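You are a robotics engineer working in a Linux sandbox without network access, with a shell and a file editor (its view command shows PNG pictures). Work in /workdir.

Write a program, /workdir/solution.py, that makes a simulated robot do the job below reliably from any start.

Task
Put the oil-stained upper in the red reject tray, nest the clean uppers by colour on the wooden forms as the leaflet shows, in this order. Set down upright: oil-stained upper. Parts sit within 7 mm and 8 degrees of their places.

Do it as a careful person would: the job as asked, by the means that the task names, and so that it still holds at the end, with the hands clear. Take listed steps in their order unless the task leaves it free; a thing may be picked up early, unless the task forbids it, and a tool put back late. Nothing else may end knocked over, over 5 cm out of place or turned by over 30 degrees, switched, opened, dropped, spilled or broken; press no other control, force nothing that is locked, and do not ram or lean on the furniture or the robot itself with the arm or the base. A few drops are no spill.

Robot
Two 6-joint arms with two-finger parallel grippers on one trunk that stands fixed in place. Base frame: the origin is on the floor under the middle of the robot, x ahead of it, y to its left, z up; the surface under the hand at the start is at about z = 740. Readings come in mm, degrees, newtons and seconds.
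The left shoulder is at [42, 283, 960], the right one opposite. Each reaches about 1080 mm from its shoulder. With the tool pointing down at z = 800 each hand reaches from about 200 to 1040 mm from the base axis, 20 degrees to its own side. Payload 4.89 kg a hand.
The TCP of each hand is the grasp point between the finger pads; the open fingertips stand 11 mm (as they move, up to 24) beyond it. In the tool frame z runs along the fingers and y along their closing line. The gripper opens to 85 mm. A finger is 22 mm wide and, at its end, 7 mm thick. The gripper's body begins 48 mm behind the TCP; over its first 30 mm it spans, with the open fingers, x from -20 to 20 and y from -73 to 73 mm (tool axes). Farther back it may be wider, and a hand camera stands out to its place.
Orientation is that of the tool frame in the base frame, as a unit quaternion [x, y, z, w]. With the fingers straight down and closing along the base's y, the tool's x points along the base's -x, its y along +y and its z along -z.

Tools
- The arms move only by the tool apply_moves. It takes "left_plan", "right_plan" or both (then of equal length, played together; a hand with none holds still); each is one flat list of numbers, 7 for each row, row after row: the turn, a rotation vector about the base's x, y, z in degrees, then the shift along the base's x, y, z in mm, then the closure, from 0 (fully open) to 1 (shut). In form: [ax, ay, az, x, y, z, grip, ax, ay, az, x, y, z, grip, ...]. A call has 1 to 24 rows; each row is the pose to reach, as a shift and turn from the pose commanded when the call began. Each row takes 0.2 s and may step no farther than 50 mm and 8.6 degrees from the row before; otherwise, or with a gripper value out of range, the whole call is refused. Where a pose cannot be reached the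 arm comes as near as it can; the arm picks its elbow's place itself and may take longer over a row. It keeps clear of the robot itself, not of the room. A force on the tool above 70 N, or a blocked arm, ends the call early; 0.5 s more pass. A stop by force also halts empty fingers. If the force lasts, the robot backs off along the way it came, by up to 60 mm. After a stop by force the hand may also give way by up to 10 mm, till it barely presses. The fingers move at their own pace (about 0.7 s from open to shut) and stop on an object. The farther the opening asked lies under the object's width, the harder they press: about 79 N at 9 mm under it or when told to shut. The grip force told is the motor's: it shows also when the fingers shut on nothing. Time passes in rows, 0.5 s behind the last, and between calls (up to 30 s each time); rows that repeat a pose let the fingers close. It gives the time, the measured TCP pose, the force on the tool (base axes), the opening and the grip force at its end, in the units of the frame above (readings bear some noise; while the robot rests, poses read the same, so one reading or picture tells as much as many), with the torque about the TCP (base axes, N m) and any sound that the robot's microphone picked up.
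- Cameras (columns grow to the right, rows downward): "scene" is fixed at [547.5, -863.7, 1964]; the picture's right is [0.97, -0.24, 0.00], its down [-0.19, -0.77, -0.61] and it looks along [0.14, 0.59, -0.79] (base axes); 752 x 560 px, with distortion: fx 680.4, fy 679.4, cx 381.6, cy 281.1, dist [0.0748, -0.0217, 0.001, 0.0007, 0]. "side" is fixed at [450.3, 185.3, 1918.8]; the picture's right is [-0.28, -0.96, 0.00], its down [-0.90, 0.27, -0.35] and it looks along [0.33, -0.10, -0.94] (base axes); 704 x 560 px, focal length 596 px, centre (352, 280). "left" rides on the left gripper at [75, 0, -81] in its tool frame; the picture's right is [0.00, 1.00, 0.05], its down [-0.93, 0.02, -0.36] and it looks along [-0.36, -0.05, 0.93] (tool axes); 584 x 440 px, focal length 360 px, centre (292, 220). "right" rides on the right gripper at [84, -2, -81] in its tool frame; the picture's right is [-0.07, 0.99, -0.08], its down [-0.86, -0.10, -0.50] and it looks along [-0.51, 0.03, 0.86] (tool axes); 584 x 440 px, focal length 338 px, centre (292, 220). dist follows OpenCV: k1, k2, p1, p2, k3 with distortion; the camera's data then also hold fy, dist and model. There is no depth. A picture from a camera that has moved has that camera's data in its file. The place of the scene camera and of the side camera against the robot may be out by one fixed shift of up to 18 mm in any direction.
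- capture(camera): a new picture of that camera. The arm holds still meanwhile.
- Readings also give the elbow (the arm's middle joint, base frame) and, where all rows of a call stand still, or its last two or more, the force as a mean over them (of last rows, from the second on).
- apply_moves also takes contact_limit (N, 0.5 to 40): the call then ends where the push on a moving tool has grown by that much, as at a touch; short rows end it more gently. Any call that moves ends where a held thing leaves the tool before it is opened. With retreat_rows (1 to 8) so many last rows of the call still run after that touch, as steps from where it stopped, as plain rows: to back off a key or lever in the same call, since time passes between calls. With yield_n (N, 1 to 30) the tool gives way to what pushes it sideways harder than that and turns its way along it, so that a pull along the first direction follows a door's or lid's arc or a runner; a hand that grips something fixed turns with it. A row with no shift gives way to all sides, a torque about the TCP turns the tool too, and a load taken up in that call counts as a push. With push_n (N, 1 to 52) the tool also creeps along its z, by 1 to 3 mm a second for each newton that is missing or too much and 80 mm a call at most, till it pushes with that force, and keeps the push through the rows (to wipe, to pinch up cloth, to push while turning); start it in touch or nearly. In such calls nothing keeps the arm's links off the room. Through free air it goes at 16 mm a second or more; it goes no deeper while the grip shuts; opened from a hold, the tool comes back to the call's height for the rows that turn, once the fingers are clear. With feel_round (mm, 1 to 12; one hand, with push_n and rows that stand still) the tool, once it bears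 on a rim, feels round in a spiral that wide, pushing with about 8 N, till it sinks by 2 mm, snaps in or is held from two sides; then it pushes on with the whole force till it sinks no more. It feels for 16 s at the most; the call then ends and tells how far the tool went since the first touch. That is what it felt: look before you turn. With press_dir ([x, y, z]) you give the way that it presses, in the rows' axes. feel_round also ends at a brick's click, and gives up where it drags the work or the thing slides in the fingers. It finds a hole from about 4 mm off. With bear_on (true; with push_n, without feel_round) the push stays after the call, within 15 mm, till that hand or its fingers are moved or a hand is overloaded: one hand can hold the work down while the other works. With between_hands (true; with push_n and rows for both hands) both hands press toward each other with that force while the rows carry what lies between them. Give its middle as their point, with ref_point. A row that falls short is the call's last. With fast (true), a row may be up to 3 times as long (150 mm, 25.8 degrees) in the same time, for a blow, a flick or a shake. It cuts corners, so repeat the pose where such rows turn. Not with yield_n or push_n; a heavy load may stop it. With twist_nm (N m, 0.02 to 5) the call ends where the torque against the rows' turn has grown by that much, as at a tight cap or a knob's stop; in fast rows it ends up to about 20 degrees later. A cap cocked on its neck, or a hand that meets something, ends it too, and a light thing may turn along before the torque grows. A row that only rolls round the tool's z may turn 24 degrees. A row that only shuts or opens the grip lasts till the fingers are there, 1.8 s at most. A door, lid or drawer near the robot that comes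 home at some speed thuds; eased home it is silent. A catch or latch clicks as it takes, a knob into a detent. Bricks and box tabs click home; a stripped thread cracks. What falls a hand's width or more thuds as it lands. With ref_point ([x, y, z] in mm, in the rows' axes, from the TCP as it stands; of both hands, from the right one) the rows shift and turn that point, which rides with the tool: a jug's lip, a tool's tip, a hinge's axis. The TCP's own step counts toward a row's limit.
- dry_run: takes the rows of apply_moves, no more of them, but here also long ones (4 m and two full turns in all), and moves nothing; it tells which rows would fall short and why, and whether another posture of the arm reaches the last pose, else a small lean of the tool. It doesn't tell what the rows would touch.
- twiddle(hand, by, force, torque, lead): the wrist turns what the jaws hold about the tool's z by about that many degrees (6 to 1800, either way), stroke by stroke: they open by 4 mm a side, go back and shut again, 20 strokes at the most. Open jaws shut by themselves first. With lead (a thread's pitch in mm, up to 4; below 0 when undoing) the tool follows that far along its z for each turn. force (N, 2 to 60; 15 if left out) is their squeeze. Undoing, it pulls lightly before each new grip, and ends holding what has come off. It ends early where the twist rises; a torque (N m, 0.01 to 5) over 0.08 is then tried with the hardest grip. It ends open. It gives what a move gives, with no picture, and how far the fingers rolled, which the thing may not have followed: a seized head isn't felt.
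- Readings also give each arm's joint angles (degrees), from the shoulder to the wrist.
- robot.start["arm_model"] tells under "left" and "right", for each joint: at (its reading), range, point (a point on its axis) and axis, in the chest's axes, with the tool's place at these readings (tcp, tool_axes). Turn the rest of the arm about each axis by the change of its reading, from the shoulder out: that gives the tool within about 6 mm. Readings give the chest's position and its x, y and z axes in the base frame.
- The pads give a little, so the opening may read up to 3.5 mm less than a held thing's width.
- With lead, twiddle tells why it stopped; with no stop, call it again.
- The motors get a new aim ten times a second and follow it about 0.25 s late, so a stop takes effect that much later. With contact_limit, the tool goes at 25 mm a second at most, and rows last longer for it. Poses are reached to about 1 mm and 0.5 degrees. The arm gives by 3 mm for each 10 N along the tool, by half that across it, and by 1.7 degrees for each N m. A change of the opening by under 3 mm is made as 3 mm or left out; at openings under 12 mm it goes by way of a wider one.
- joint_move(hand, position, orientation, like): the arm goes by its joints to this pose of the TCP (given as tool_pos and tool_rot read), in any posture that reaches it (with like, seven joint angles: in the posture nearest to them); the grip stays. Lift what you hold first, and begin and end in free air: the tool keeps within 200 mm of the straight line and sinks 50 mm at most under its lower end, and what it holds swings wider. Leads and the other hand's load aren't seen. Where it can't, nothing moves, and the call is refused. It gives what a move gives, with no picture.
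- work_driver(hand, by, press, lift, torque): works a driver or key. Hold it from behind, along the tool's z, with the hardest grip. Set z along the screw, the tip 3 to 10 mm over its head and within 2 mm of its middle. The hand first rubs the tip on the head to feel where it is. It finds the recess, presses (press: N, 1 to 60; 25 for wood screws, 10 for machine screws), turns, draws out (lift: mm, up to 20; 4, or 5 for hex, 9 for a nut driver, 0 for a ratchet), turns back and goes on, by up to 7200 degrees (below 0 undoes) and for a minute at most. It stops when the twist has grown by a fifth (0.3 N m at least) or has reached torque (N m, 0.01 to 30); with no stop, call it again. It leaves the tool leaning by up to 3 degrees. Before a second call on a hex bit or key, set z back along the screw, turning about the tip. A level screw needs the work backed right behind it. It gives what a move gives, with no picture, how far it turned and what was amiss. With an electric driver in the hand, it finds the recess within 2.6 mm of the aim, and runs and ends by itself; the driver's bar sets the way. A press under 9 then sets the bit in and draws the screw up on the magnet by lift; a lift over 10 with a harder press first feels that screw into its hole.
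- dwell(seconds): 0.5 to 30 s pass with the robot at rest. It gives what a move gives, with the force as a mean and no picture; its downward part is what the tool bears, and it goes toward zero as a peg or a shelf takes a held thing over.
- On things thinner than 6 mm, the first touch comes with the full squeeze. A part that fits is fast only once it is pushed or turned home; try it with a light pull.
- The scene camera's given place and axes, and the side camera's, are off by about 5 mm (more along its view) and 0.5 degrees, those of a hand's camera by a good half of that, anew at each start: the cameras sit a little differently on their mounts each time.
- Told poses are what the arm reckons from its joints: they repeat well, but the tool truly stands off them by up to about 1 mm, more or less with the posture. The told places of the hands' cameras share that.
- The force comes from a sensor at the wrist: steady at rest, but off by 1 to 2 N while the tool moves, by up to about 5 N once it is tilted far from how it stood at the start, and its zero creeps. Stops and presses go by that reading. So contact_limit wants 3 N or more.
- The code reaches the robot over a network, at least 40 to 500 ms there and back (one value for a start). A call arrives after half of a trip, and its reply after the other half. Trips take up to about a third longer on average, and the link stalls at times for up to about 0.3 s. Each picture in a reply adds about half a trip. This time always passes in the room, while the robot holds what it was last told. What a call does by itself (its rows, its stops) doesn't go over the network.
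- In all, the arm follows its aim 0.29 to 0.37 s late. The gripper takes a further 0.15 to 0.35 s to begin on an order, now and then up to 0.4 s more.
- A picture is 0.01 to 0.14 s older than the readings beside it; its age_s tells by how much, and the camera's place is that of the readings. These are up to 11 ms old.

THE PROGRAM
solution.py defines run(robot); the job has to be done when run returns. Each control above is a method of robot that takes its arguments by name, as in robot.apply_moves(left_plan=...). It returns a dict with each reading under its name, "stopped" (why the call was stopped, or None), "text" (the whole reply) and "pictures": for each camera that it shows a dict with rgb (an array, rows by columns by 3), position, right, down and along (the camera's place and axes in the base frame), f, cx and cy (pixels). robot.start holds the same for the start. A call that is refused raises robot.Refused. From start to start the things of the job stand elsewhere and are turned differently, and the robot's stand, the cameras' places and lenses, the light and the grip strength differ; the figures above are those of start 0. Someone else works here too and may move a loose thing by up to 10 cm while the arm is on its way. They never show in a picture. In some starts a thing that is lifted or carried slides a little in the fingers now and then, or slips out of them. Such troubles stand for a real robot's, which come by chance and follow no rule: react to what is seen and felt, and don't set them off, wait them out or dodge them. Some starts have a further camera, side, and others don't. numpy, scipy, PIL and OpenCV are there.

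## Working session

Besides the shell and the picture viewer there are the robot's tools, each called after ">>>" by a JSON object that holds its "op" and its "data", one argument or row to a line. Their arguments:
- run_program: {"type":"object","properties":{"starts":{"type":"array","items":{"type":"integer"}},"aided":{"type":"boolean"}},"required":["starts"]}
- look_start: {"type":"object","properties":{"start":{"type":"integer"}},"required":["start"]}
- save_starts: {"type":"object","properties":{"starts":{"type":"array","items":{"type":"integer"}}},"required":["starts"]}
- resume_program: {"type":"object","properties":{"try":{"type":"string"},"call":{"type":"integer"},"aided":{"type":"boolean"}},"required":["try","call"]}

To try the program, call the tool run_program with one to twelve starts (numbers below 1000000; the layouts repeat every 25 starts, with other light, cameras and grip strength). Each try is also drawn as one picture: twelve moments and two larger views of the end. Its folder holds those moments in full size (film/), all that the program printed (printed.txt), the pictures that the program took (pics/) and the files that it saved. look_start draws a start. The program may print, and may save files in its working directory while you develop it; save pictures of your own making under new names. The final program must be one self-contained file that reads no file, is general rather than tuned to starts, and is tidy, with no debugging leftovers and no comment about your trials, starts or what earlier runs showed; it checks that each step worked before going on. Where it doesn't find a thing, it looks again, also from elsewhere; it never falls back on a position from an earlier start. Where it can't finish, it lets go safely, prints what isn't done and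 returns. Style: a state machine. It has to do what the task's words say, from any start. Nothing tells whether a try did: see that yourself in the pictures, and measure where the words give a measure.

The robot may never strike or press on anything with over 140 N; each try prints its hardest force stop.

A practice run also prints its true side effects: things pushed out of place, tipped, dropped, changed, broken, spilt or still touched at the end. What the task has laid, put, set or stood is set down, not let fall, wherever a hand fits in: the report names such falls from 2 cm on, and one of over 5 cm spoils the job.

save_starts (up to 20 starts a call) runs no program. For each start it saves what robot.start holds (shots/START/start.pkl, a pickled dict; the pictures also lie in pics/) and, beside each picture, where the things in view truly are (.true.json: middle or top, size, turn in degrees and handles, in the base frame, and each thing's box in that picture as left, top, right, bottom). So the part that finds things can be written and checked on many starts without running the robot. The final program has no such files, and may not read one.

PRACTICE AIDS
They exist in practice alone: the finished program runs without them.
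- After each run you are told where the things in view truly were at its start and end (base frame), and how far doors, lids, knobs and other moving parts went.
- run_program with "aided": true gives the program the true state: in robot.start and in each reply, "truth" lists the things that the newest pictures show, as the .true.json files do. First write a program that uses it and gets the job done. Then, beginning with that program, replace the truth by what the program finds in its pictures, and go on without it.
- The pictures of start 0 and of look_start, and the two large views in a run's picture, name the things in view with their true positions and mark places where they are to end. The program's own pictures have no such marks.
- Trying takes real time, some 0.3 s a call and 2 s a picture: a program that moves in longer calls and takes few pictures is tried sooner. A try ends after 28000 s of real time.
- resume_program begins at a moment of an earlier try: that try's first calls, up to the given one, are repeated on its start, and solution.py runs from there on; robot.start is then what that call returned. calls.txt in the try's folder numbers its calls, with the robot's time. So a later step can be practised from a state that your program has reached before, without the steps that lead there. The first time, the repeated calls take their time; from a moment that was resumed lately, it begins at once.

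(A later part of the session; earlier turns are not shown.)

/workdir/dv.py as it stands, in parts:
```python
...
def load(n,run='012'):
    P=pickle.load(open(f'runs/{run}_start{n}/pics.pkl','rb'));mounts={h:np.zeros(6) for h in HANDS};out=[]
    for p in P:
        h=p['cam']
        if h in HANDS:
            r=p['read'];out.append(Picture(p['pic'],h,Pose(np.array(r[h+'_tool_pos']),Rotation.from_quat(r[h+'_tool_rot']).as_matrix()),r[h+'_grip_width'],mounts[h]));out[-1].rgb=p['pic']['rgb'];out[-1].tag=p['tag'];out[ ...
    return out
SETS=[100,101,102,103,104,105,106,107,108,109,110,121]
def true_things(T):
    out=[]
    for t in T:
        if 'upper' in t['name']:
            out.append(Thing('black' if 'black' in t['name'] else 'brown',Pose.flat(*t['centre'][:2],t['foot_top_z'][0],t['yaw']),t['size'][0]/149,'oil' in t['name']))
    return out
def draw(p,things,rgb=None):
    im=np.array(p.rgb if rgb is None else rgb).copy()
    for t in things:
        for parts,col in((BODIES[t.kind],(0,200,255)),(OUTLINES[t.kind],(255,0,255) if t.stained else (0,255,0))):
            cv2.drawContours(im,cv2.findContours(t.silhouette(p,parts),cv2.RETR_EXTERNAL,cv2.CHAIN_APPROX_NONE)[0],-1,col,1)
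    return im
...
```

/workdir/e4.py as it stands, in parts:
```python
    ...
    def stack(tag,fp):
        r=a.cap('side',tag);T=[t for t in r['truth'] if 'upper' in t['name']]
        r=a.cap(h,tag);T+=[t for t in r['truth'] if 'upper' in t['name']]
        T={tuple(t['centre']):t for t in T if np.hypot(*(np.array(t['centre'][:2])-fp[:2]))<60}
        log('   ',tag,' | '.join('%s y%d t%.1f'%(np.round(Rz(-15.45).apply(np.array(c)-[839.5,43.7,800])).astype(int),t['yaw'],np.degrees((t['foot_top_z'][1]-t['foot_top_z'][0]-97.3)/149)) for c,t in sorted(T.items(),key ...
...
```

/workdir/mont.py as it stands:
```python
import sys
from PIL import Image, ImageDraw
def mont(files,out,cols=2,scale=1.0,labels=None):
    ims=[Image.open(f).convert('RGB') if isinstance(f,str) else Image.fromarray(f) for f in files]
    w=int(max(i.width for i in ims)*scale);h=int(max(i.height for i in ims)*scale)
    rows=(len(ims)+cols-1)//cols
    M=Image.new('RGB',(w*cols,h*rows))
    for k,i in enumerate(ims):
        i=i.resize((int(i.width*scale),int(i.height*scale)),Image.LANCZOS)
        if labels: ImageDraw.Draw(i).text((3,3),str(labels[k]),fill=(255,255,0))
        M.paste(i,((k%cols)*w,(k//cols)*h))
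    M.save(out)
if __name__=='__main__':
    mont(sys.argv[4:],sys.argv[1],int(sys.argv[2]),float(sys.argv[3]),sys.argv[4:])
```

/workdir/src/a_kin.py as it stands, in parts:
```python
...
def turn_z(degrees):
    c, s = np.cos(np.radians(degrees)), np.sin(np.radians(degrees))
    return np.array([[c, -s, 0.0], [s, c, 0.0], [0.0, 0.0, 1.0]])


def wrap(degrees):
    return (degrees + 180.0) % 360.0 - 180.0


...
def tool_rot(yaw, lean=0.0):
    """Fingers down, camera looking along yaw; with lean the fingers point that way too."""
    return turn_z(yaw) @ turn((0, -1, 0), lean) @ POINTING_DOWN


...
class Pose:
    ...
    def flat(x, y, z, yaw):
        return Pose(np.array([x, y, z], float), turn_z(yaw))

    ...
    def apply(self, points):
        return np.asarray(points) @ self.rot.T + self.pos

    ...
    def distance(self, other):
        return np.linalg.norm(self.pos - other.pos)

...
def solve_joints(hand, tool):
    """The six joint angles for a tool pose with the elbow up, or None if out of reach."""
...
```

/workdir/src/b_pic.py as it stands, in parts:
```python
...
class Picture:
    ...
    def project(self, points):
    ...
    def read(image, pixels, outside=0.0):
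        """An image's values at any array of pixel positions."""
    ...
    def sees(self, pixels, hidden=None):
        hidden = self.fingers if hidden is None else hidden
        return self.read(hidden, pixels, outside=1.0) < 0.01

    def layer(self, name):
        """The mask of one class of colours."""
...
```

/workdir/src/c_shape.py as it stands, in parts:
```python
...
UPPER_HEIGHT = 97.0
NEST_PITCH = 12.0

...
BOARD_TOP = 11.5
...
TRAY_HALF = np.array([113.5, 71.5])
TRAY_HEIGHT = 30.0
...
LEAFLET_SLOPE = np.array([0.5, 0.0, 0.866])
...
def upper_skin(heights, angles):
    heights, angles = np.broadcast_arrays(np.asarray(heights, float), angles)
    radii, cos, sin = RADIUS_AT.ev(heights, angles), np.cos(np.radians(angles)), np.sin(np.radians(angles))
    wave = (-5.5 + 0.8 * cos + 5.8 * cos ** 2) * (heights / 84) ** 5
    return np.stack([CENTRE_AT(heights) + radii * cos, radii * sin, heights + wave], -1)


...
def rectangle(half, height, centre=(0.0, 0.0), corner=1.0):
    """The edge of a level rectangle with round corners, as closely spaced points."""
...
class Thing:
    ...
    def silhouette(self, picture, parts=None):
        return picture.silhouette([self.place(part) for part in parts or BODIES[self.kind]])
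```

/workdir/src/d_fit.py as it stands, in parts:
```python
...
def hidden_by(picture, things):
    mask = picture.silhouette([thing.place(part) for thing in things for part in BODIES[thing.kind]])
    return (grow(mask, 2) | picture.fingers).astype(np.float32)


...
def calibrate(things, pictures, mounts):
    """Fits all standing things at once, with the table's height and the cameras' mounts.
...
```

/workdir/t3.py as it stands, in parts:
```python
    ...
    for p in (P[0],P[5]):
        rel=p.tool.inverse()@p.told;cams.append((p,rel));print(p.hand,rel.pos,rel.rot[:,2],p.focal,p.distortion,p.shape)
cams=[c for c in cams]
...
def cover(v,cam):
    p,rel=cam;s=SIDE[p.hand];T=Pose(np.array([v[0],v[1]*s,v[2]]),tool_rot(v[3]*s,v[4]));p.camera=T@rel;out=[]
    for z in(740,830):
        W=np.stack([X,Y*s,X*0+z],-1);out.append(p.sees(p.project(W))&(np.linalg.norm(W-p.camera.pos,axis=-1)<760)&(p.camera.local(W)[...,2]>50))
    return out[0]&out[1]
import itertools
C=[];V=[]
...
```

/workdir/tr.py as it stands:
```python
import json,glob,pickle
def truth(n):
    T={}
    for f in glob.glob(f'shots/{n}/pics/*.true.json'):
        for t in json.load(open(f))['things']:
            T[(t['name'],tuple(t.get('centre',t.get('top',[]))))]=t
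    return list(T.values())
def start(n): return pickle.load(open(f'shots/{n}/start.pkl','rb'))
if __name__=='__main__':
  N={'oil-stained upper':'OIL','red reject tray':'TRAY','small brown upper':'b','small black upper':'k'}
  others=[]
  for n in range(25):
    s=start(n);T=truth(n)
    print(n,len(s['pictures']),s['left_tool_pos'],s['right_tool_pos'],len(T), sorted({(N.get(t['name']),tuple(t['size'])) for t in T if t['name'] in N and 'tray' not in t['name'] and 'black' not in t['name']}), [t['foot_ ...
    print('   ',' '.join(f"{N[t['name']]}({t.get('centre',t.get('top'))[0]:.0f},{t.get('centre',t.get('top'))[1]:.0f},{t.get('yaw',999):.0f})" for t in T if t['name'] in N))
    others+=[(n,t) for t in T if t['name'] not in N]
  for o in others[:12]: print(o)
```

```bash
cd /workdir && python3 - <<'EOF'
s=open('t3.py').read().split('import itertools')[0].replace(";print(p.hand,rel.pos,rel.rot[:,2],p.focal,p.distortion,p.shape)","")
exec(s)
V=[(440,560,1160,10,0),(640,600,1150,0,5),(780,480,1150,0,18),(620,220,1150,60,5),(660,420,1130,-75,0),(740,130,1100,-15,15),(460,170,1160,-10,0)]
for v in V:print(v,solve_joints('left',Pose(np.array(v[:3],float),tool_rot(v[3],v[4]))))
S=np.array([[cover(v,c) for c in cams] for v in V]).sum(0)
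for r,q in zip(S.min(0)[::-1,::-1],np.median(S,0).astype(int)[::-1,::-1]):print(''.join(map(str,r)),' ',''.join(map(str,q)))
EOF
```

```text
(440, 560, 1160, 10, 0) [-39.55 -14.81 100.25  85.45  90.   -29.55]
(640, 600, 1150, 0, 5) [-31.04  10.85  78.24  93.38  87.42 -30.95]
(780, 480, 1150, 0, 18) [-17.25  20.18  71.05 108.47  84.74 -16.45]
(620, 220, 1150, 60, 5) [ 8.57 11.41 76.95 90.18 94.65 68.49]
(660, 420, 1130, -75, 0) [-12.9   12.62  77.78  90.4   90.   -87.9 ]
(740, 130, 1100, -15, 15) [ 12.43  24.64  70.98 110.61  89.34  -2.48]
(460, 170, 1160, -10, 0) [15.5  -5.3  92.55 87.25 90.    5.5 ]
0000011111111111100001111111111   1000111111122211100021111111111
0000111111111211100012211111111   1111111111122221122222211111111
1112222222111222211122221111111   1122222222222222222222221111111
2222222222222222221122211111111   2222222222233223332222222111111
1222222222221222222122211111110   2222222222223233342332222111111
1222222222221122332222111111110   2222222222223333433332222111111
1222222222221133433222111111110   1222222233233333433333222111110
1222222233221233333322111111100   1222222333433333433333322211110
1222222333322233343331111111111   1222223344443333445554432221111
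1122234444543233454443233211111   1223334555553334555555443331111
0123344445543334454434433222211   2333344555554455555555444333221
2233344455544445544444443222211   3333344555554555566654444333221
2222333344433334444444443322211   3333444566554455566654444433321
2222333334433333334444443322211   2233444556544455566654444433311
1223333334533333334333433322111   2223333455544344455554444333211
1223333334544333344333322232110   2223333455554434455444444333211
1223333333444433343333222221110   1223333445554444454444343333221
1122223333454445443333222221110   1223333345555555544433332232211
1122222233455554443332222221000   1222222345555555544433322222111
1122222223455554443322222222101   1222222235555555544433222222221
1111111112244444443321111111111   2222222224555555444332211222221
1111111112244444443211111111111   1222222224455554444321111111111
1111111122234444433211111111111   1111112223444444444321111111111
1111112222234444432211111111111   1111112223444444444321111111111
1111122222234444432221111111111   1111222222344444444322111111111
1111122222224444422222111111111   1112222222344444443222111111111
1111111111112222112211111111110   1112222222334444443222211111111
```

```bash
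cd /workdir && cat > src/e_find.py <<'EOF'
# ------------------------------------------------------------------------------------------------
# Finding things anywhere on the table
# ------------------------------------------------------------------------------------------------

CELL = 6.0
GRID = np.stack(np.meshgrid(np.arange(270, 1320, CELL), np.arange(-900, 840, CELL), indexing="ij"), -1)


def cell_of(points):
    index = np.round((np.asarray(points)[..., :2] - GRID[0, 0]) / CELL).astype(int)
    return tuple(np.moveaxis(np.clip(index, 0, np.array(GRID.shape[:2]) - 1), -1, 0))


def lattice(xs, ys, step=5.0):
    axes = [np.linspace(low, high, 1 + int(round((high - low) / step))) for low, high in (xs, ys)]
    return np.stack(np.meshgrid(*axes), -1).reshape(-1, 2)


def votes(pictures, colours, points):
    """For each point, in how many pictures it is in view and in how many it has one of the colours."""
    views, hits = np.zeros((2,) + points.shape[:-1], np.float32)
    for picture in pictures:
        pixels = picture.project(points)
        seen = picture.sees(pixels)
        views += seen
        hits += seen * picture.read(np.any([picture.layer(name) for name in colours], axis=0), pixels)
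    return views, hits


def level(height):
    return np.dstack([GRID, np.full(GRID.shape[:2], height)])


def colour_share(pictures, colours, points):
    views, hits = votes(pictures, colours, points)
    return hits / np.maximum(views, 1)


def filled(pictures, colours, points):
    """Near 1 where every picture shows one of the colours, so that no view passes through."""
    views, hits = votes(pictures, colours, points)
    return np.where(views > 0, 0.2 ** (views - hits), 0.2).astype(np.float32)


def footprint(pose, xs, ys):
    local = pose.local(level(pose.pos[2]))
    return (local[..., 0] > xs[0]) & (local[..., 0] < xs[1]) & (local[..., 1] > ys[0]) & (local[..., 1] < ys[1])


def template_scores(probes, yaws):
    """The score of a template at every yaw and cell; a probe is a map, points on it and a weight."""
    scores = np.zeros((len(yaws),) + GRID.shape[:2], np.float32)
    for image, points, weight in probes:
        size = int(np.linalg.norm(points, axis=1).max() / CELL) + 1
        for score, yaw in zip(scores, yaws):
            kernel = np.zeros((2 * size + 1,) * 2, np.float32)
            cells = np.round(points @ turn_z(yaw)[:2, :2].T / CELL).astype(int) + size
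            np.add.at(kernel, tuple(cells.T), weight / len(points))
            score += cv2.filter2D(image, -1, kernel, borderType=cv2.BORDER_CONSTANT)
    return scores


def best_pose(probes, yaws, table, least):
    scores = template_scores(probes, yaws)
    yaw, row, column = np.unravel_index(scores.argmax(), scores.shape)
    if DEBUG: print('score', scores.max())
    return Pose.flat(*GRID[row, column], table, yaws[yaw]) if scores.max() > least else None


def find_board(pictures, table):
    """The board, and on which side of its x axis the black form stands."""
    dark, warm = (colour_share(pictures, [name], level(table + BOARD_TOP)) for name in ("dark", "warm"))
    pad = lattice((-50, 86), (-104, -12))
    probes = [(dark, pad[np.hypot((pad[:, 0] - 3) / 60, (pad[:, 1] + 59) / 40) > 1], 1.0),
              (dark, lattice((-90, 90), (0, 112)), -0.5),
              (warm, lattice((-92, 92), (0, 114)), 1.0),
              (warm, lattice((-30, 35), (-78, -38)), 0.5),
              (warm + dark, np.vstack([lattice((x, x + 12), (-110, 110)) for x in (-120, 108)]), -0.7)]
    pose = best_pose(probes, np.arange(-180, 180, 4), table, 1.3)
    if pose is None:
        return None, 0
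    ends = [pose.apply(np.insert(lattice((x - 12, x + 12), (-95, -22), 2.0), 2, BOARD_TOP, axis=1)) for x in (-74, 74)]
    letters = [colour_share(pictures, ["table"], end).mean() for end in ends]
    if DEBUG: print('letters', letters)
    if letters[1] > letters[0]:
        return Thing("board", Pose(pose.pos, turn_z(pose.yaw + 180)), NOMINAL_SCALE), 1
    return Thing("board", pose, NOMINAL_SCALE), -1


def find_tray(pictures, table):
    red = colour_share(pictures, ["red"], level(table + TRAY_HEIGHT / 2))
    probes = [(red, lattice((-108, 108), (-66, 66)), 1.0), (red, rectangle(TRAY_HALF + 16, 0)[:, :2], -1.0)]
    pose = best_pose(probes, np.arange(-90, 90, 4), table, 0.5)
    return pose and Thing("tray", pose, 1.0)


def find_leaflet(pictures, table):
    """The leaflet's stand, found by the two rows of dark figures on the sloping sheet."""
    probes = []
    for slope, figures, gaps in ((68, (142, 45, -45, -125, -160), (185, 94, 0, -90, -192)),
                                 (190, (142, 45, -45, -140), (188, 94, 0, -93, -188))):
        x, _, z = slope * LEAFLET_SLOPE
        printed = filled(pictures, ["dark", "warm"], level(table + z))
        probes += [(printed, np.vstack([lattice((x - 6, x + 6), (y - 12, y + 12)) for y in figures]), 1.0),
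                   (printed, np.vstack([lattice((x - 20, x + 20), (y - 3, y + 3)) for y in gaps]), -1.0)]
    return best_pose(probes, np.arange(-44, 45, 2), table, 0.6)


def colour_of(pose, scale, pictures):
    vamp = pose.apply(scale * upper_skin(np.arange(16, 60, 6)[:, None], np.arange(-180, 180, 15)))
    return max(("black", "dark"), ("brown", "warm"), key=lambda pair: votes(pictures, pair[1:], vamp)[1].sum())[0]


def upper_candidates(pictures, table, scale, region):
    """Places in the region where something shaped like a standing upper is, each with likely yaws."""
    angles, probes = np.arange(-180, 180, 10), []
    for height in (12, 30, 50, 72):
        image = filled(pictures, ["dark", "warm"], level(table + scale * height))
        ring = scale * upper_skin(height, angles)[:, :2]
        middle = ring.mean(0)
        outward = (ring - middle) / np.linalg.norm(ring - middle, axis=1, keepdims=True)
        probes += [(image, np.vstack([middle + share * (ring - middle) for share in (0.3, 0.6, 0.75, 0.9)]), 0.25),
                   (image, np.vstack([ring + gap * outward for gap in (10, 16, 24)]), -0.2)]
    yaws = np.arange(-180, 180, 10)
    scores = template_scores(probes, yaws)
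    best, found = scores.max(0) * region, []
    while best.max() > 0.3 and len(found) < 20:
        row, column = np.unravel_index(best.argmax(), best.shape)
        if DEBUG: print('cand', GRID[row, column], best.max())
        near = scores[:, max(row - 3, 0):row + 4, max(column - 3, 0):column + 4].max(axis=(1, 2))
        peaks = np.flatnonzero(near == ndimage.maximum_filter1d(near, 7, mode="wrap"))
        found.append([Pose.flat(*GRID[row, column], table, yaws[i]) for i in peaks[np.argsort(-near[peaks])][:3]])
        best[np.linalg.norm(found[-1][0].local(level(table))[..., :2] / (105, 80), axis=-1) < 1] = 0
    return found


def find_uppers(pictures, table, scale, region, others):
    """The standing uppers in a region of the table that are not among the others."""
    candidates = upper_candidates(pictures, table, scale, region)
    uppers = [Thing(colour_of(poses[0], scale, pictures), poses[0], scale) for poses in candidates]
    for upper, poses in zip(list(uppers), candidates):
        uppers.remove(upper)
        views = [picture for picture in pictures if upper.silhouette(picture).any()]
        masks = [hidden_by(picture, uppers + others) for picture in views]
        trials = [Thing(upper.kind, pose, scale) for pose in poses]
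        matches = [fit(trial, views, masks, STANDING[:2] + (2.0,) + STANDING[3:6] + (0.02,)) for trial in trials]
        match, trial = max(zip(matches, trials), key=lambda pair: pair[0].share)
        if DEBUG: print(upper.kind, trial.pose.pos, round(trial.pose.yaw), [(round(m.share, 2), m.points) for m in matches])
        if match.share > 0.4 and match.points > 30:
            uppers.append(replace(trial, pose=Pose.flat(*trial.pose.pos[:2], table, trial.pose.yaw), scale=scale))
    return uppers


EOF
sed -i 's/^NEST_PITCH = 12.0/NEST_PITCH = 12.0\nNOMINAL_SCALE = 1.04/' src/c_shape.py
sed -i 's/^G={}/DEBUG=False/' dv.py
cat > t4.py <<'EOF'
import dv
from dv import *
import time,sys
dv.DEBUG=True
ims=[]
for n in SETS[:int(sys.argv[1])]:
    P=load(n);z=740.;print('==',n);t0=time.time()
    b,side=find_board(P,z);t=find_tray(P,z);l=find_leaflet(P,z)
    print(b.pose.pos,b.pose.yaw,side,t.pose.pos,t.pose.yaw,l.pos,l.yaw,time.time()-t0, l.local(b.pose.pos))
    H,S=np.meshgrid(np.arange(300,-20,-1.),np.arange(220,-220,-1.),indexing='ij');W=l.apply(H[...,None]*LEAFLET_SLOPE+S[...,None]*np.array([0,1,0]))
    C=[]
    for p in (P[4],P[9]):
        u=p.project(W);c=p.read(p.colour,u);c[~p.sees(u)]=np.nan;C.append(c)
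    ims.append(np.clip(np.nan_to_num(np.nanmean(C,0))*190,0,255).astype(np.uint8))
mont(ims,'/tmp/a.png',4,1,SETS)
EOF
python3 t4.py 12 2>&1 | grep -v Warn
```

```text
  ims.append(np.clip(np.nan_to_num(np.nanmean(C,0))*190,0,255).astype(np.uint8))
== 100
score 2.1590343
letters [np.float32(0.3979107), np.float32(0.0)]
score 0.87535006
score 1.4013581
[840.  42. 740.] 12.0 -1 [ 888. -444.  740.] 10.0 [1002.   66.  740.] 16.0 2.0204572677612305 [-162.34   21.58    0.  ]
== 101
score 2.26037
letters [np.float32(0.38807192), np.float32(0.0)]
score 0.9370993
score 1.3200846
[840. -24. 740.] 12.0 -1 [ 846. -516.  740.] 6.000000000000001 [996.  18. 740.] 12.0 1.9962184429168701 [-161.32   -8.65    0.  ]
== 102
score 2.227062
letters [np.float32(0.41630393), np.float32(0.0)]
score 0.65998363
score 1.1296412
[ 792. -126.  740.] -12.0 -1 [ 648. -600.  740.] -10.0 [ 954. -144.  740.] -6.000000000000001 2.015686273574829 [-162.99    0.97    0.  ]
== 103
score 2.1251907
letters [np.float32(0.24163672), np.float32(0.0)]
score 0.77878773
score 0.9991834
[828.  54. 740.] 12.0 -1 [ 894. -450.  740.] 10.0 [ 708. -192.  740.] 6.000000000000001 2.023836374282837 [145.06 232.11   0.  ]
== 104
score 2.277288
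letters [np.float32(0.35630623), np.float32(0.0)]
score 0.6701263
score 1.2115098
[768. -90. 740.] 0.0 -1 [ 762. -570.  740.] 2.0 [930. -84. 740.] 4.0 1.9961416721343994 [-162.02    5.32    0.  ]
== 105
score 2.221115
letters [np.float32(0.40411147), np.float32(0.0)]
score 0.90377164
score 1.0856665
[834.  72. 740.] 4.0 -1 [ 744. -420.  740.] 14.0 [978.  84. 740.] 4.0 1.7380857467651367 [-144.49   -1.93    0.  ]
== 106
score 2.2255943
letters [np.float32(0.4284863), np.float32(0.0)]
score 0.92431056
score 1.2212876
[918.  36. 740.] 0.0 -1 [ 858. -444.  740.] 10.0 [1080.   42.  740.] 0.0 1.8222930431365967 [-162.   -6.    0.]
== 107
score 2.2880368
letters [np.float32(0.40595776), np.float32(0.0)]
score 0.8934496
score 1.0520431
[ 882. -192.  740.] -8.0 -1 [ 840. -696.  740.] -18.0 [1044. -204.  740.] -4.0 1.9409470558166504 [-162.44    0.67    0.  ]
== 108
score 2.104251
letters [np.float32(0.5049902), np.float32(0.0)]
score 0.89876574
score 1.2643118
[816. 132. 740.] 0.0 -1 [ 798. -348.  740.] 2.0 [978. 144. 740.] 6.000000000000001 1.980269432067871 [-162.37    5.      0.  ]
== 109
score 2.287135
letters [np.float32(0.32994127), np.float32(0.0)]
score 0.9002608
score 1.217797
[768.  36. 740.] 0.0 -1 [ 708. -456.  740.] 6.000000000000001 [924.  48. 740.] 0.0 1.9048166275024414 [-156.  -12.    0.]
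== 110
score 2.3209922
letters [np.float32(0.3702823), np.float32(0.0)]
score 0.5936632
score 0.98593515
[ 738. -186.  740.] -8.0 -1 [ 618. -660.  740.] 2.0 [ 900. -204.  740.] -6.000000000000001 1.9561851024627686 [-162.99    0.97    0.  ]
== 121
score 2.2658565
letters [np.float32(0.40198237), np.float32(0.0)]
score 0.84319913
score 1.2742949
[852. -18. 740.] -16.0 -1 [ 576. -468.  740.] -18.0 [1014.  -48.  740.] -14.0 1.8921043872833252 [-164.45  -10.08    0.  ]
```

View /tmp/a.png

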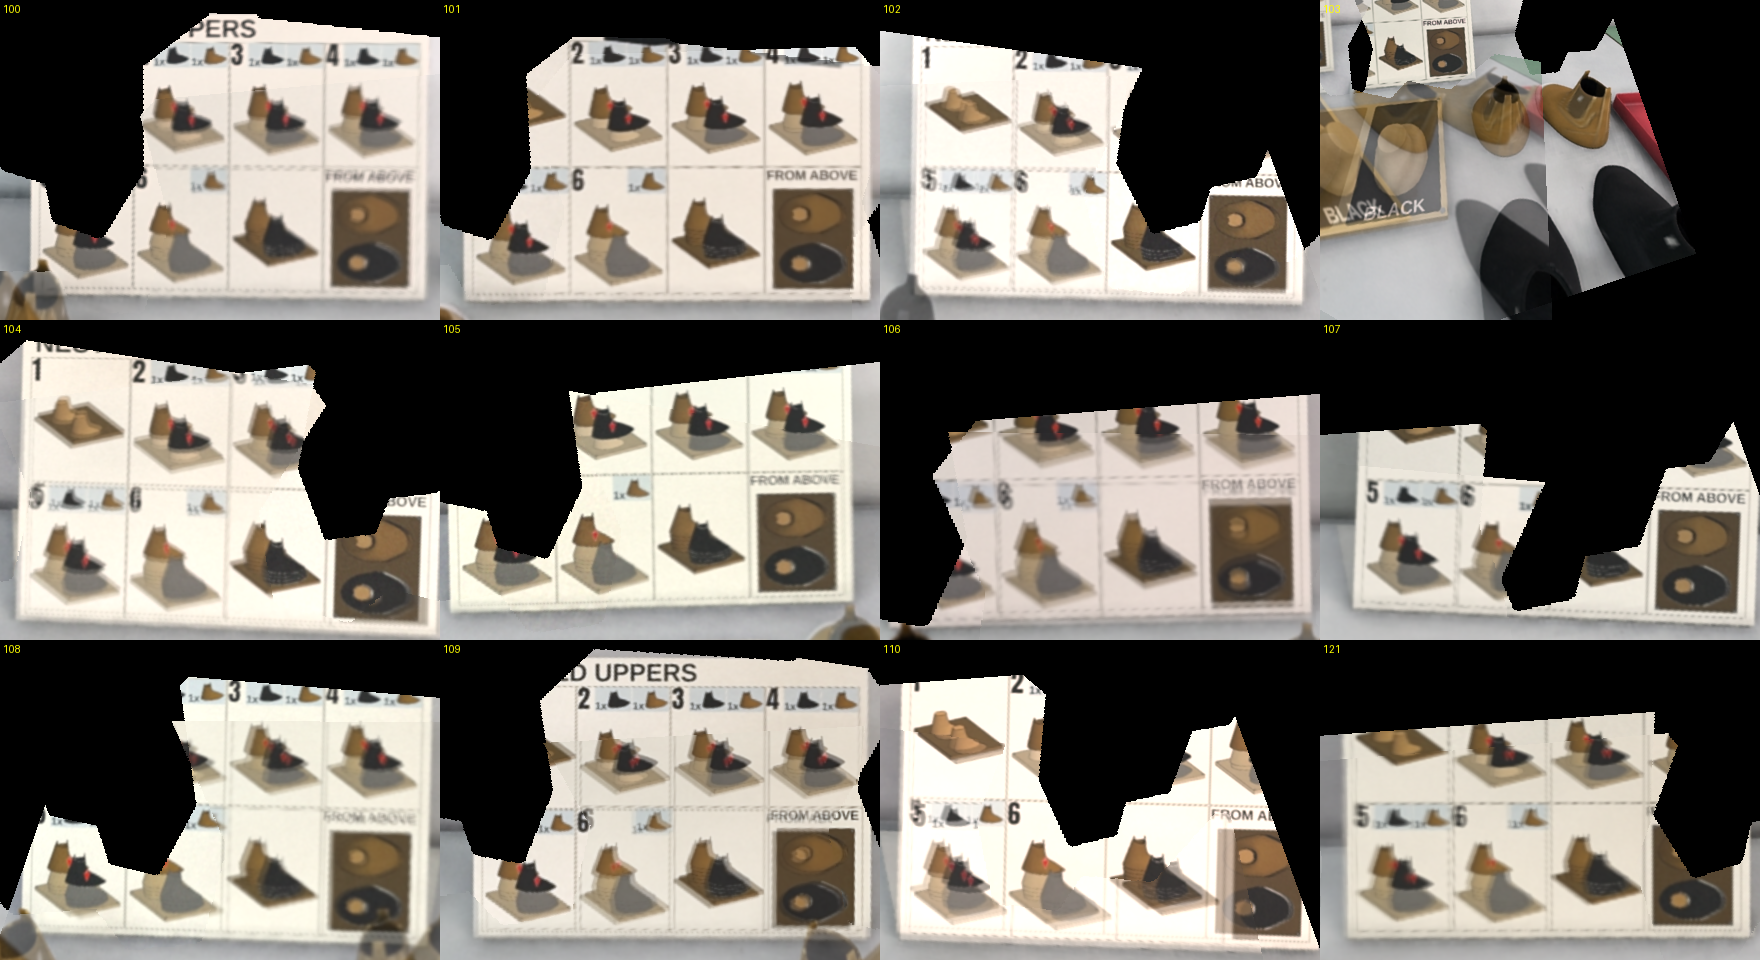

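```bash
cd /workdir && python3 - <<'EOF'
s=open('src/e_find.py').read()
s=s.replace('''def best_pose(probes, yaws, table, least):
    scores = template_scores(probes, yaws)
''','''def best_pose(probes, yaws, table, least, region=True):
    scores = template_scores(probes, yaws) * region
''')
s=s.replace('''def find_leaflet(pictures, table):
    """The leaflet's stand, found by the two rows of dark figures on the sloping sheet."""''','''def find_leaflet(pictures, table, board):
    """The leaflet's stand behind the board, found by the two rows of dark figures on its sheet."""''')
s=s.replace('''    return best_pose(probes, np.arange(-44, 45, 2), table, 0.6)''','''    yaw = (board.pose.yaw + 90) % 180 - 90
    behind = footprint(Pose(board.pose.pos, turn_z(yaw)), (100, 350), (-200, 200))
    return best_pose(probes, yaw + np.arange(-20, 21, 2), table, 0.5, behind)''')
open('src/e_find.py','w').write(s)
EOF
cat > t5.py <<'EOF'
import dv
from dv import *
import time,sys
dv.DEBUG=len(sys.argv)>2
ims=[]
for n in eval(sys.argv[1]):
    P=load(n);z=740.;print('==',n);t0=time.time()
    b,side=find_board(P,z);t=find_tray(P,z)
    views,hits=votes(P,['table'],level(z))
    region=ndimage.uniform_filter((hits>0.5).astype(float),33)>.25
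    region&=~footprint(b.pose,(-110,110),(-135,135))&~footprint(t.pose,(-120,120),(-80,80))
    U=find_uppers(P,z,NOMINAL_SCALE,region,[b,t])
    M={'left':P[0].mount,'right':P[5].mount};t1=time.time()
    z=calibrate(U+[b,t],P,M);l=find_leaflet(P,z,b)
    T=true_things(tr.truth(n%25));ts=[u.scale for u in T if not u.stained][0]
    print('time %.1f %.1f'%(t1-t0,time.time()-t1),'dz %.1f'%(z-T[0].pose.pos[2]),'scale %.3f true %.3f board %.3f tray %.3f'%(U[0].scale,ts,b.scale,t.scale),M['left'],M['right'],l.local(b.pose.pos),round(l.yaw-b.pose.yaw))
    E=[]
    for u in T:
        v=min(U,key=lambda v:v.pose.distance(u.pose));E.append('%s(%.1f %.1f %.0f)'%('' if v.kind==u.kind else 'KIND',*(v.pose.pos-u.pose.pos)[:2],wrap(v.pose.yaw-u.pose.yaw)))
    print(len(U),' '.join(E))
    tt=[x for x in tr.truth(n%25) if 'tray' in x['name']][0];print('tray',t.pose.pos-tt['top'],round((t.pose.yaw-tt['yaw'])%180-90,1),tt['size'])
    ims+=[draw(P[i],U+[b,t]) for i in(4,7)]
mont(ims[:12],'/tmp/a.png',3,1)
EOF
python3 t5.py '[100,103]' d 2>&1 | grep -v Warn
```

```text
== 100
score 2.1590343
letters [np.float32(0.3979107), np.float32(0.0)]
score 0.87535006
cand [ 708. -300.] 0.8596768
cand [ 624. -102.] 0.85219914
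cand [894. 444.] 0.8463073
cand [612. 318.] 0.83184075
cand [636. 156.] 0.81851006
cand [618. 492.] 0.8010671
cand [ 882. -132.] 0.77493495
cand [846. 210.] 0.755344
cand [1056. -222.] 0.7482685
cand [834. 570.] 0.7371908
cand [ 846. -624.] 0.49237067
cand [1140.  -72.] 0.47483447
cand [282. 204.] 0.43485856
cand [ 984. -546.] 0.40749496
cand [1038.  -48.] 0.31546736
black [ 708.62 -303.8   740.65] 171 [(0.88, 508), (0.51, 453)]
brown [625.38 -97.01 740.81] -128 [(0.92, 416), (0.43, 395)]
black [896.84 441.26 741.6 ] 8 [(0.99, 270), (0.57, 316)]
black [616.66 320.79 743.19] -176 [(0.99, 270), (0.68, 251)]
brown [630.13 150.3  740.32] 102 [(0.87, 312), (0.52, 304)]
black [614.75 487.75 742.01] 73 [(1.0, 142), (0.76, 136)]
brown [ 886.77 -138.16  739.12] 9 [(0.87, 453)]
brown [847.37 217.55 739.87] -179 [(0.88, 411), (0.3, 342)]
brown [1053.47 -222.64  740.47] -170 [(0.88, 237), (0.55, 215)]
brown [840.5  575.75 739.97] 148 [(0.94, 197), (0.1, 172)]
brown [ 866.33 -636.92  739.91] -37 [(0.24, 171), (0.18, 182)]
brown [1124.92  -57.92  741.2 ] 35 [(0.34, 137), (0.17, 109)]
black [266.04 184.62 740.03] -121 [(0.05, 135), (0.09, 119), (0.04, 114)]
brown [1002.67 -554.42  739.57] -8 [(0.1, 135), (0.13, 130)]
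black [1043.98  -77.56  740.16] -148 [(0.08, 378), (0.06, 301)]
score 1.4188141
time 5.5 1.4 dz -0.4 scale 0.997 true 1.000 board 0.979 tray 0.971 [ 0.74 -3.93 -0.07 -0.21  0.1  -0.03] [ 0.77  0.71 -4.34  0.12  0.11 -0.24] [-163.36   28.26    0.  ] 2
10 (4.3 0.9 -2) (1.1 0.9 1) (1.0 1.5 -0) (-0.2 -0.7 0) (1.2 0.1 -0) (2.2 1.7 0) (0.3 0.1 0) (0.6 0.5 0) (0.1 1.1 0) (-0.4 0.5 0)
tray [-2.39  0.37 -4.41] -0.2 [131.0, 212.0]
== 103
score 2.1251907
letters [np.float32(0.24163672), np.float32(0.0)]
score 0.77878773
cand [810. 408.] 0.7569391
cand [504. 324.] 0.73702276
cand [ 720. -186.] 0.72999763
cand [ 924. -156.] 0.7158434
cand [ 774. -324.] 0.69431734
cand [ 936. -282.] 0.68512225
cand [810. 252.] 0.6716987
cand [786. 570.] 0.6448011
cand [1008.  762.] 0.6436575
cand [606. 534.] 0.6352279
cand [522.  66.] 0.59239197
cand [ 810. -606.] 0.4935878
cand [546. 468.] 0.39268363
cand [714. 366.] 0.38687786
cand [738. 174.] 0.38264686
cand [930. 690.] 0.37107012
cand [462.   0.] 0.3477213
cand [732. 498.] 0.3458355
cand [474. 138.] 0.3221598
black [801.43 405.53 744.52] 29 [(0.66, 191), (0.31, 230)]
black [504.89 325.78 749.62] -21 [(0.62, 374), (0.39, 349)]
black [ 715.69 -182.15  752.61] 0 [(0.86, 519)]
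brown [ 928.15 -151.5   752.01] 4 [(0.88, 367)]
black [ 775.46 -317.52  752.32] 3 [(0.92, 411), (0.61, 402)]
brown [ 953.31 -272.23  751.7 ] 23 [(0.92, 381), (0.49, 384)]
brown [793.93 239.15 749.52] 46 [(0.61, 318)]
brown [782.57 569.58 743.01] 98 [(0.8, 132)]
black [1001.01  778.31  740.  ] 53 [(0.5, 12), (0.43, 21)]
brown [607.76 535.55 742.85] 7 [(0.77, 56), (0.39, 57)]
brown [517.12  61.05 752.28] 9 [(0.7, 115)]
brown [ 813.83 -618.15  739.17] 137 [(0.09, 159), (0.23, 173)]
brown [566.64 454.41 740.24] -75 [(0.07, 149)]
black [710.73 372.65 739.83] -172 [(0.03, 239)]
brown [751.37 171.78 740.22] -128 [(0.15, 108), (0.08, 60)]
black [945.72 683.96 740.13] -137 [(0.07, 165), (0.04, 160)]
brown [476.43 -10.9  740.13] -115 [(0.01, 68), (0.0, 82)]
brown [732.4  474.53 739.75] -104 [(0.0, 78), (0.02, 86)]
brown [475.   118.31 739.85] 95 [(0.03, 99)]
score 1.212669
time 5.4 1.4 dz 2.6 scale 1.076 true 1.074 board 1.040 tray 0.990 [ 3.24  0.21  4.53 -0.02  0.13 -0.11] [ 0.41 -1.52 -0.6  -0.02  0.01  0.13] [-156.46   -8.39    0.  ] 0
10 (-2.4 -0.7 -2) (-0.7 -1.8 1) (-0.6 -2.5 -0) (-0.3 -1.3 -0) (-0.0 -0.9 -1) (-0.2 -2.1 -0) (-0.1 -1.4 0) (0.1 -1.3 0) (-0.3 -2.1 -0) (-0.6 -1.7 0)
tray [-2.87 -0.1  -1.44] 0.6 [134.0, 216.0]
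```

```bash
cd /workdir && python3 t5.py 'SETS' 2>&1 | grep -v Warn
```

```text
== 100
time 4.8 1.2 dz -0.4 scale 0.997 true 1.000 board 0.979 tray 0.971 [ 0.74 -3.93 -0.07 -0.21  0.1  -0.03] [ 0.77  0.71 -4.34  0.12  0.11 -0.24] [-163.36   28.26    0.  ] 2
10 (4.3 0.9 -2) (1.1 0.9 1) (1.0 1.5 -0) (-0.2 -0.7 0) (1.2 0.1 -0) (2.2 1.7 0) (0.3 0.1 0) (0.6 0.5 0) (0.1 1.1 0) (-0.4 0.5 0)
tray [-2.39  0.37 -4.41] -0.2 [131.0, 212.0]
== 101
time 4.5 1.3 dz 1.0 scale 1.069 true 1.074 board 1.036 tray 0.972 [-1.12  3.11 -0.69  0.05  0.18  0.04] [ 2.33  0.45 -1.39 -0.14  0.02  0.04] [-155.67   -4.8     0.  ] 0
10 (-1.4 -2.1 -6) (0.3 -0.9 -0) (-0.9 -2.5 0) (-1.7 -1.5 -1) (-1.5 -2.2 -0) (-0.6 -1.0 0) (0.1 -1.6 -1) (-0.1 -1.6 0) (-0.1 -1.9 -1) (-0.6 -1.2 0)
tray [-2.79  0.83 -1.99] -0.4 [131.0, 211.0]
== 102
time 5.0 1.3 dz -1.6 scale 1.053 true 1.054 board 1.008 tray 1.001 [ 0.78 -2.63 -0.33 -0.1  -0.06  0.26] [ 0.75 -0.12 -1.81  0.01 -0.13  0.19] [-154.2    -6.02    0.  ] 0
10 (-3.2 -0.8 -3) (0.0 -1.7 0) (1.1 -0.9 -1) (-0.9 -1.6 0) (1.1 -1.8 0) (-0.0 -0.5 0) (0.6 0.5 0) (1.2 -0.3 0) (0.5 -0.2 0) (-0.8 -1.1 -0)
tray [-1.79 -0.36 -5.58] -0.2 [134.0, 217.0]
== 103
time 5.4 1.4 dz 2.6 scale 1.076 true 1.074 board 1.040 tray 0.990 [ 3.24  0.21  4.53 -0.02  0.13 -0.11] [ 0.41 -1.52 -0.6  -0.02  0.01  0.13] [-156.46   -8.39    0.  ] 0
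10 (-2.4 -0.7 -2) (-0.7 -1.8 1) (-0.6 -2.5 -0) (-0.3 -1.3 -0) (-0.0 -0.9 -1) (-0.2 -2.1 -0) (-0.1 -1.4 0) (0.1 -1.3 0) (-0.3 -2.1 -0) (-0.6 -1.7 0)
tray [-2.87 -0.1  -1.44] 0.6 [134.0, 216.0]
== 104
time 4.9 1.3 dz 2.7 scale 1.008 true 1.007 board 0.998 tray 1.005 [-1.86  1.78  4.26 -0.1  -0.15  0.25] [-0.32  0.14  4.05  0.34 -0.02  0.09] [-162.29    2.41    0.  ] 4
10 (-2.1 -4.1 -5) (1.5 -1.1 1) (0.5 -1.6 -0) (0.3 -0.6 -0) (0.2 -1.2 0) (1.0 -1.5 -0) (0.5 -1.5 0) (1.5 -0.9 0) (-0.1 -1.0 -0) (1.5 -0.8 -1)
tray [-1.42  0.9  -1.33] -0.0 [135.0, 219.0]
== 105
time 4.5 1.2 dz 2.0 scale 1.022 true 1.020 board 0.986 tray 0.971 [ 0.33  1.74  3.56  0.06 -0.04 -0.04] [ 1.16 -0.56 -0.52  0.06 -0.1  -0.29] [-156.78   11.23    0.  ] 4
10 (1.7 -2.5 -3) (-0.2 -0.7 -1) (1.7 0.3 -0) (-0.5 -0.7 -0) (-0.2 -0.7 -0) (0.1 -0.0 0) (-0.3 0.1 0) (0.4 1.2 0) (0.8 0.0 -0) (0.5 0.6 -1)
tray [-0.29 -0.34 -1.96] -0.1 [132.0, 213.0]
== 106
time 5.7 1.4 dz 0.6 scale 1.046 true 1.047 board 1.019 tray 0.958 [ 0.14 -0.28 -2.24 -0.24  0.16 -0.26] [ 2.09 -2.2  -0.45  0.1   0.35  0.14] [-166.92   10.14    0.  ] 2
10 (-2.2 0.4 -3) (0.3 0.5 -0) (0.3 0.2 -1) (0.2 -0.2 -0) (-0.1 -0.6 0) (0.0 1.3 0) (1.3 0.4 0) (0.4 -0.3 -0) (-0.2 -0.2 0) (-0.1 0.1 -0)
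tray [-1.9   0.71 -2.43] 0.6 [130.0, 210.0]
== 107
time 5.8 1.7 dz 0.9 scale 1.042 true 1.040 board 1.020 tray 0.934 [ 1.08 -0.67 -1.93 -0.02 -0.1  -0.13] [ 0.91 -1.4  -0.49 -0.07  0.04  0.07] [-161.12    2.68    0.  ] 4
10 (-0.0 -3.3 -4) (-0.4 0.0 -0) (-0.7 -1.0 -0) (-0.3 -1.0 -0) (-0.3 -1.3 0) (-1.1 -0.9 0) (0.1 0.1 1) (0.0 -0.6 -1) (-0.3 -1.5 -0) (0.3 -0.4 0)
tray [ -0.02 -14.96  -3.06] 0.3 [132.0, 213.0]
== 108
time 6.0 1.6 dz -0.2 scale 0.989 true 0.993 board 0.978 tray 0.944 [-0.55 -3.52  2.48 -0.04 -0.35 -0.19] [ 1.04 -2.94 -2.05 -0.1  -0.12 -0.17] [-164.92    7.03    0.  ] 2
10 (4.4 -0.9 -3) (0.3 0.9 1) (0.5 -0.6 1) (-0.1 -0.2 0) (-0.5 -0.4 -0) (1.0 0.7 1) (1.3 -0.4 -0) (0.2 0.6 -0) (1.4 -1.1 0) (15.7 31.6 -54)
tray [-0.92 -0.34 -4.24] 0.4 [127.0, 206.0]
== 109
time 5.8 1.4 dz 1.4 scale 1.025 true 1.020 board 0.983 tray 0.970 [-0.18  0.57  2.28  0.07 -0.03 -0.04] [ 3.66 -1.33  2.54  0.12 -0.22  0.04] [-150.45    0.37    0.  ] 2
10 (-1.4 4.0 -3) (0.7 0.9 0) (0.3 0.8 -0) (1.3 1.7 -0) (0.6 1.1 -0) (1.0 0.3 -0) (1.3 1.5 -0) (0.6 0.9 0) (1.2 1.5 0) (1.3 1.2 1)
tray [-0.09  1.88 -2.57] -0.6 [131.0, 212.0]
== 110
time 5.4 1.6 dz -0.0 scale 1.058 true 1.060 board 1.003 tray 0.984 [-1.01  3.62  2.21 -0.12  0.19  0.04] [-0.17  0.07 -2.12  0.35  0.05  0.06] [-154.54    3.7     0.  ] 2
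10 (3.4 2.0 -2) (0.8 0.5 -0) (1.6 -0.1 -0) (-0.4 -0.4 1) (0.1 -0.6 -1) (1.2 -1.5 -1) (0.3 -0.2 0) (0.2 -0.5 -0) (0.6 -0.0 -0) (0.2 -0.2 -0)
tray [-1.47  2.55 -3.  ] 0.4 [132.0, 214.0]
== 121
time 6.8 2.0 dz 0.5 scale 1.042 true 1.040 board 1.013 tray 0.995 [ 0.04  0.32 -1.05 -0.02 -0.18  0.15] [-0.65  0.18 -2.91  0.24  0.3  -0.01] [-157.52   -3.21    0.  ] 2
10 (-1.0 0.6 -0) (0.3 -1.8 0) (-0.1 -0.8 -0) (-0.9 -1.1 -0) (1.5 -0.2 -0) (1.0 0.0 -0) (-0.6 -0.7 -0) (0.4 -1.2 -0) (0.8 -1.0 -0) (-0.2 -0.4 0)
tray [-0.27 -1.03 -3.54] -0.2 [135.0, 218.0]
```

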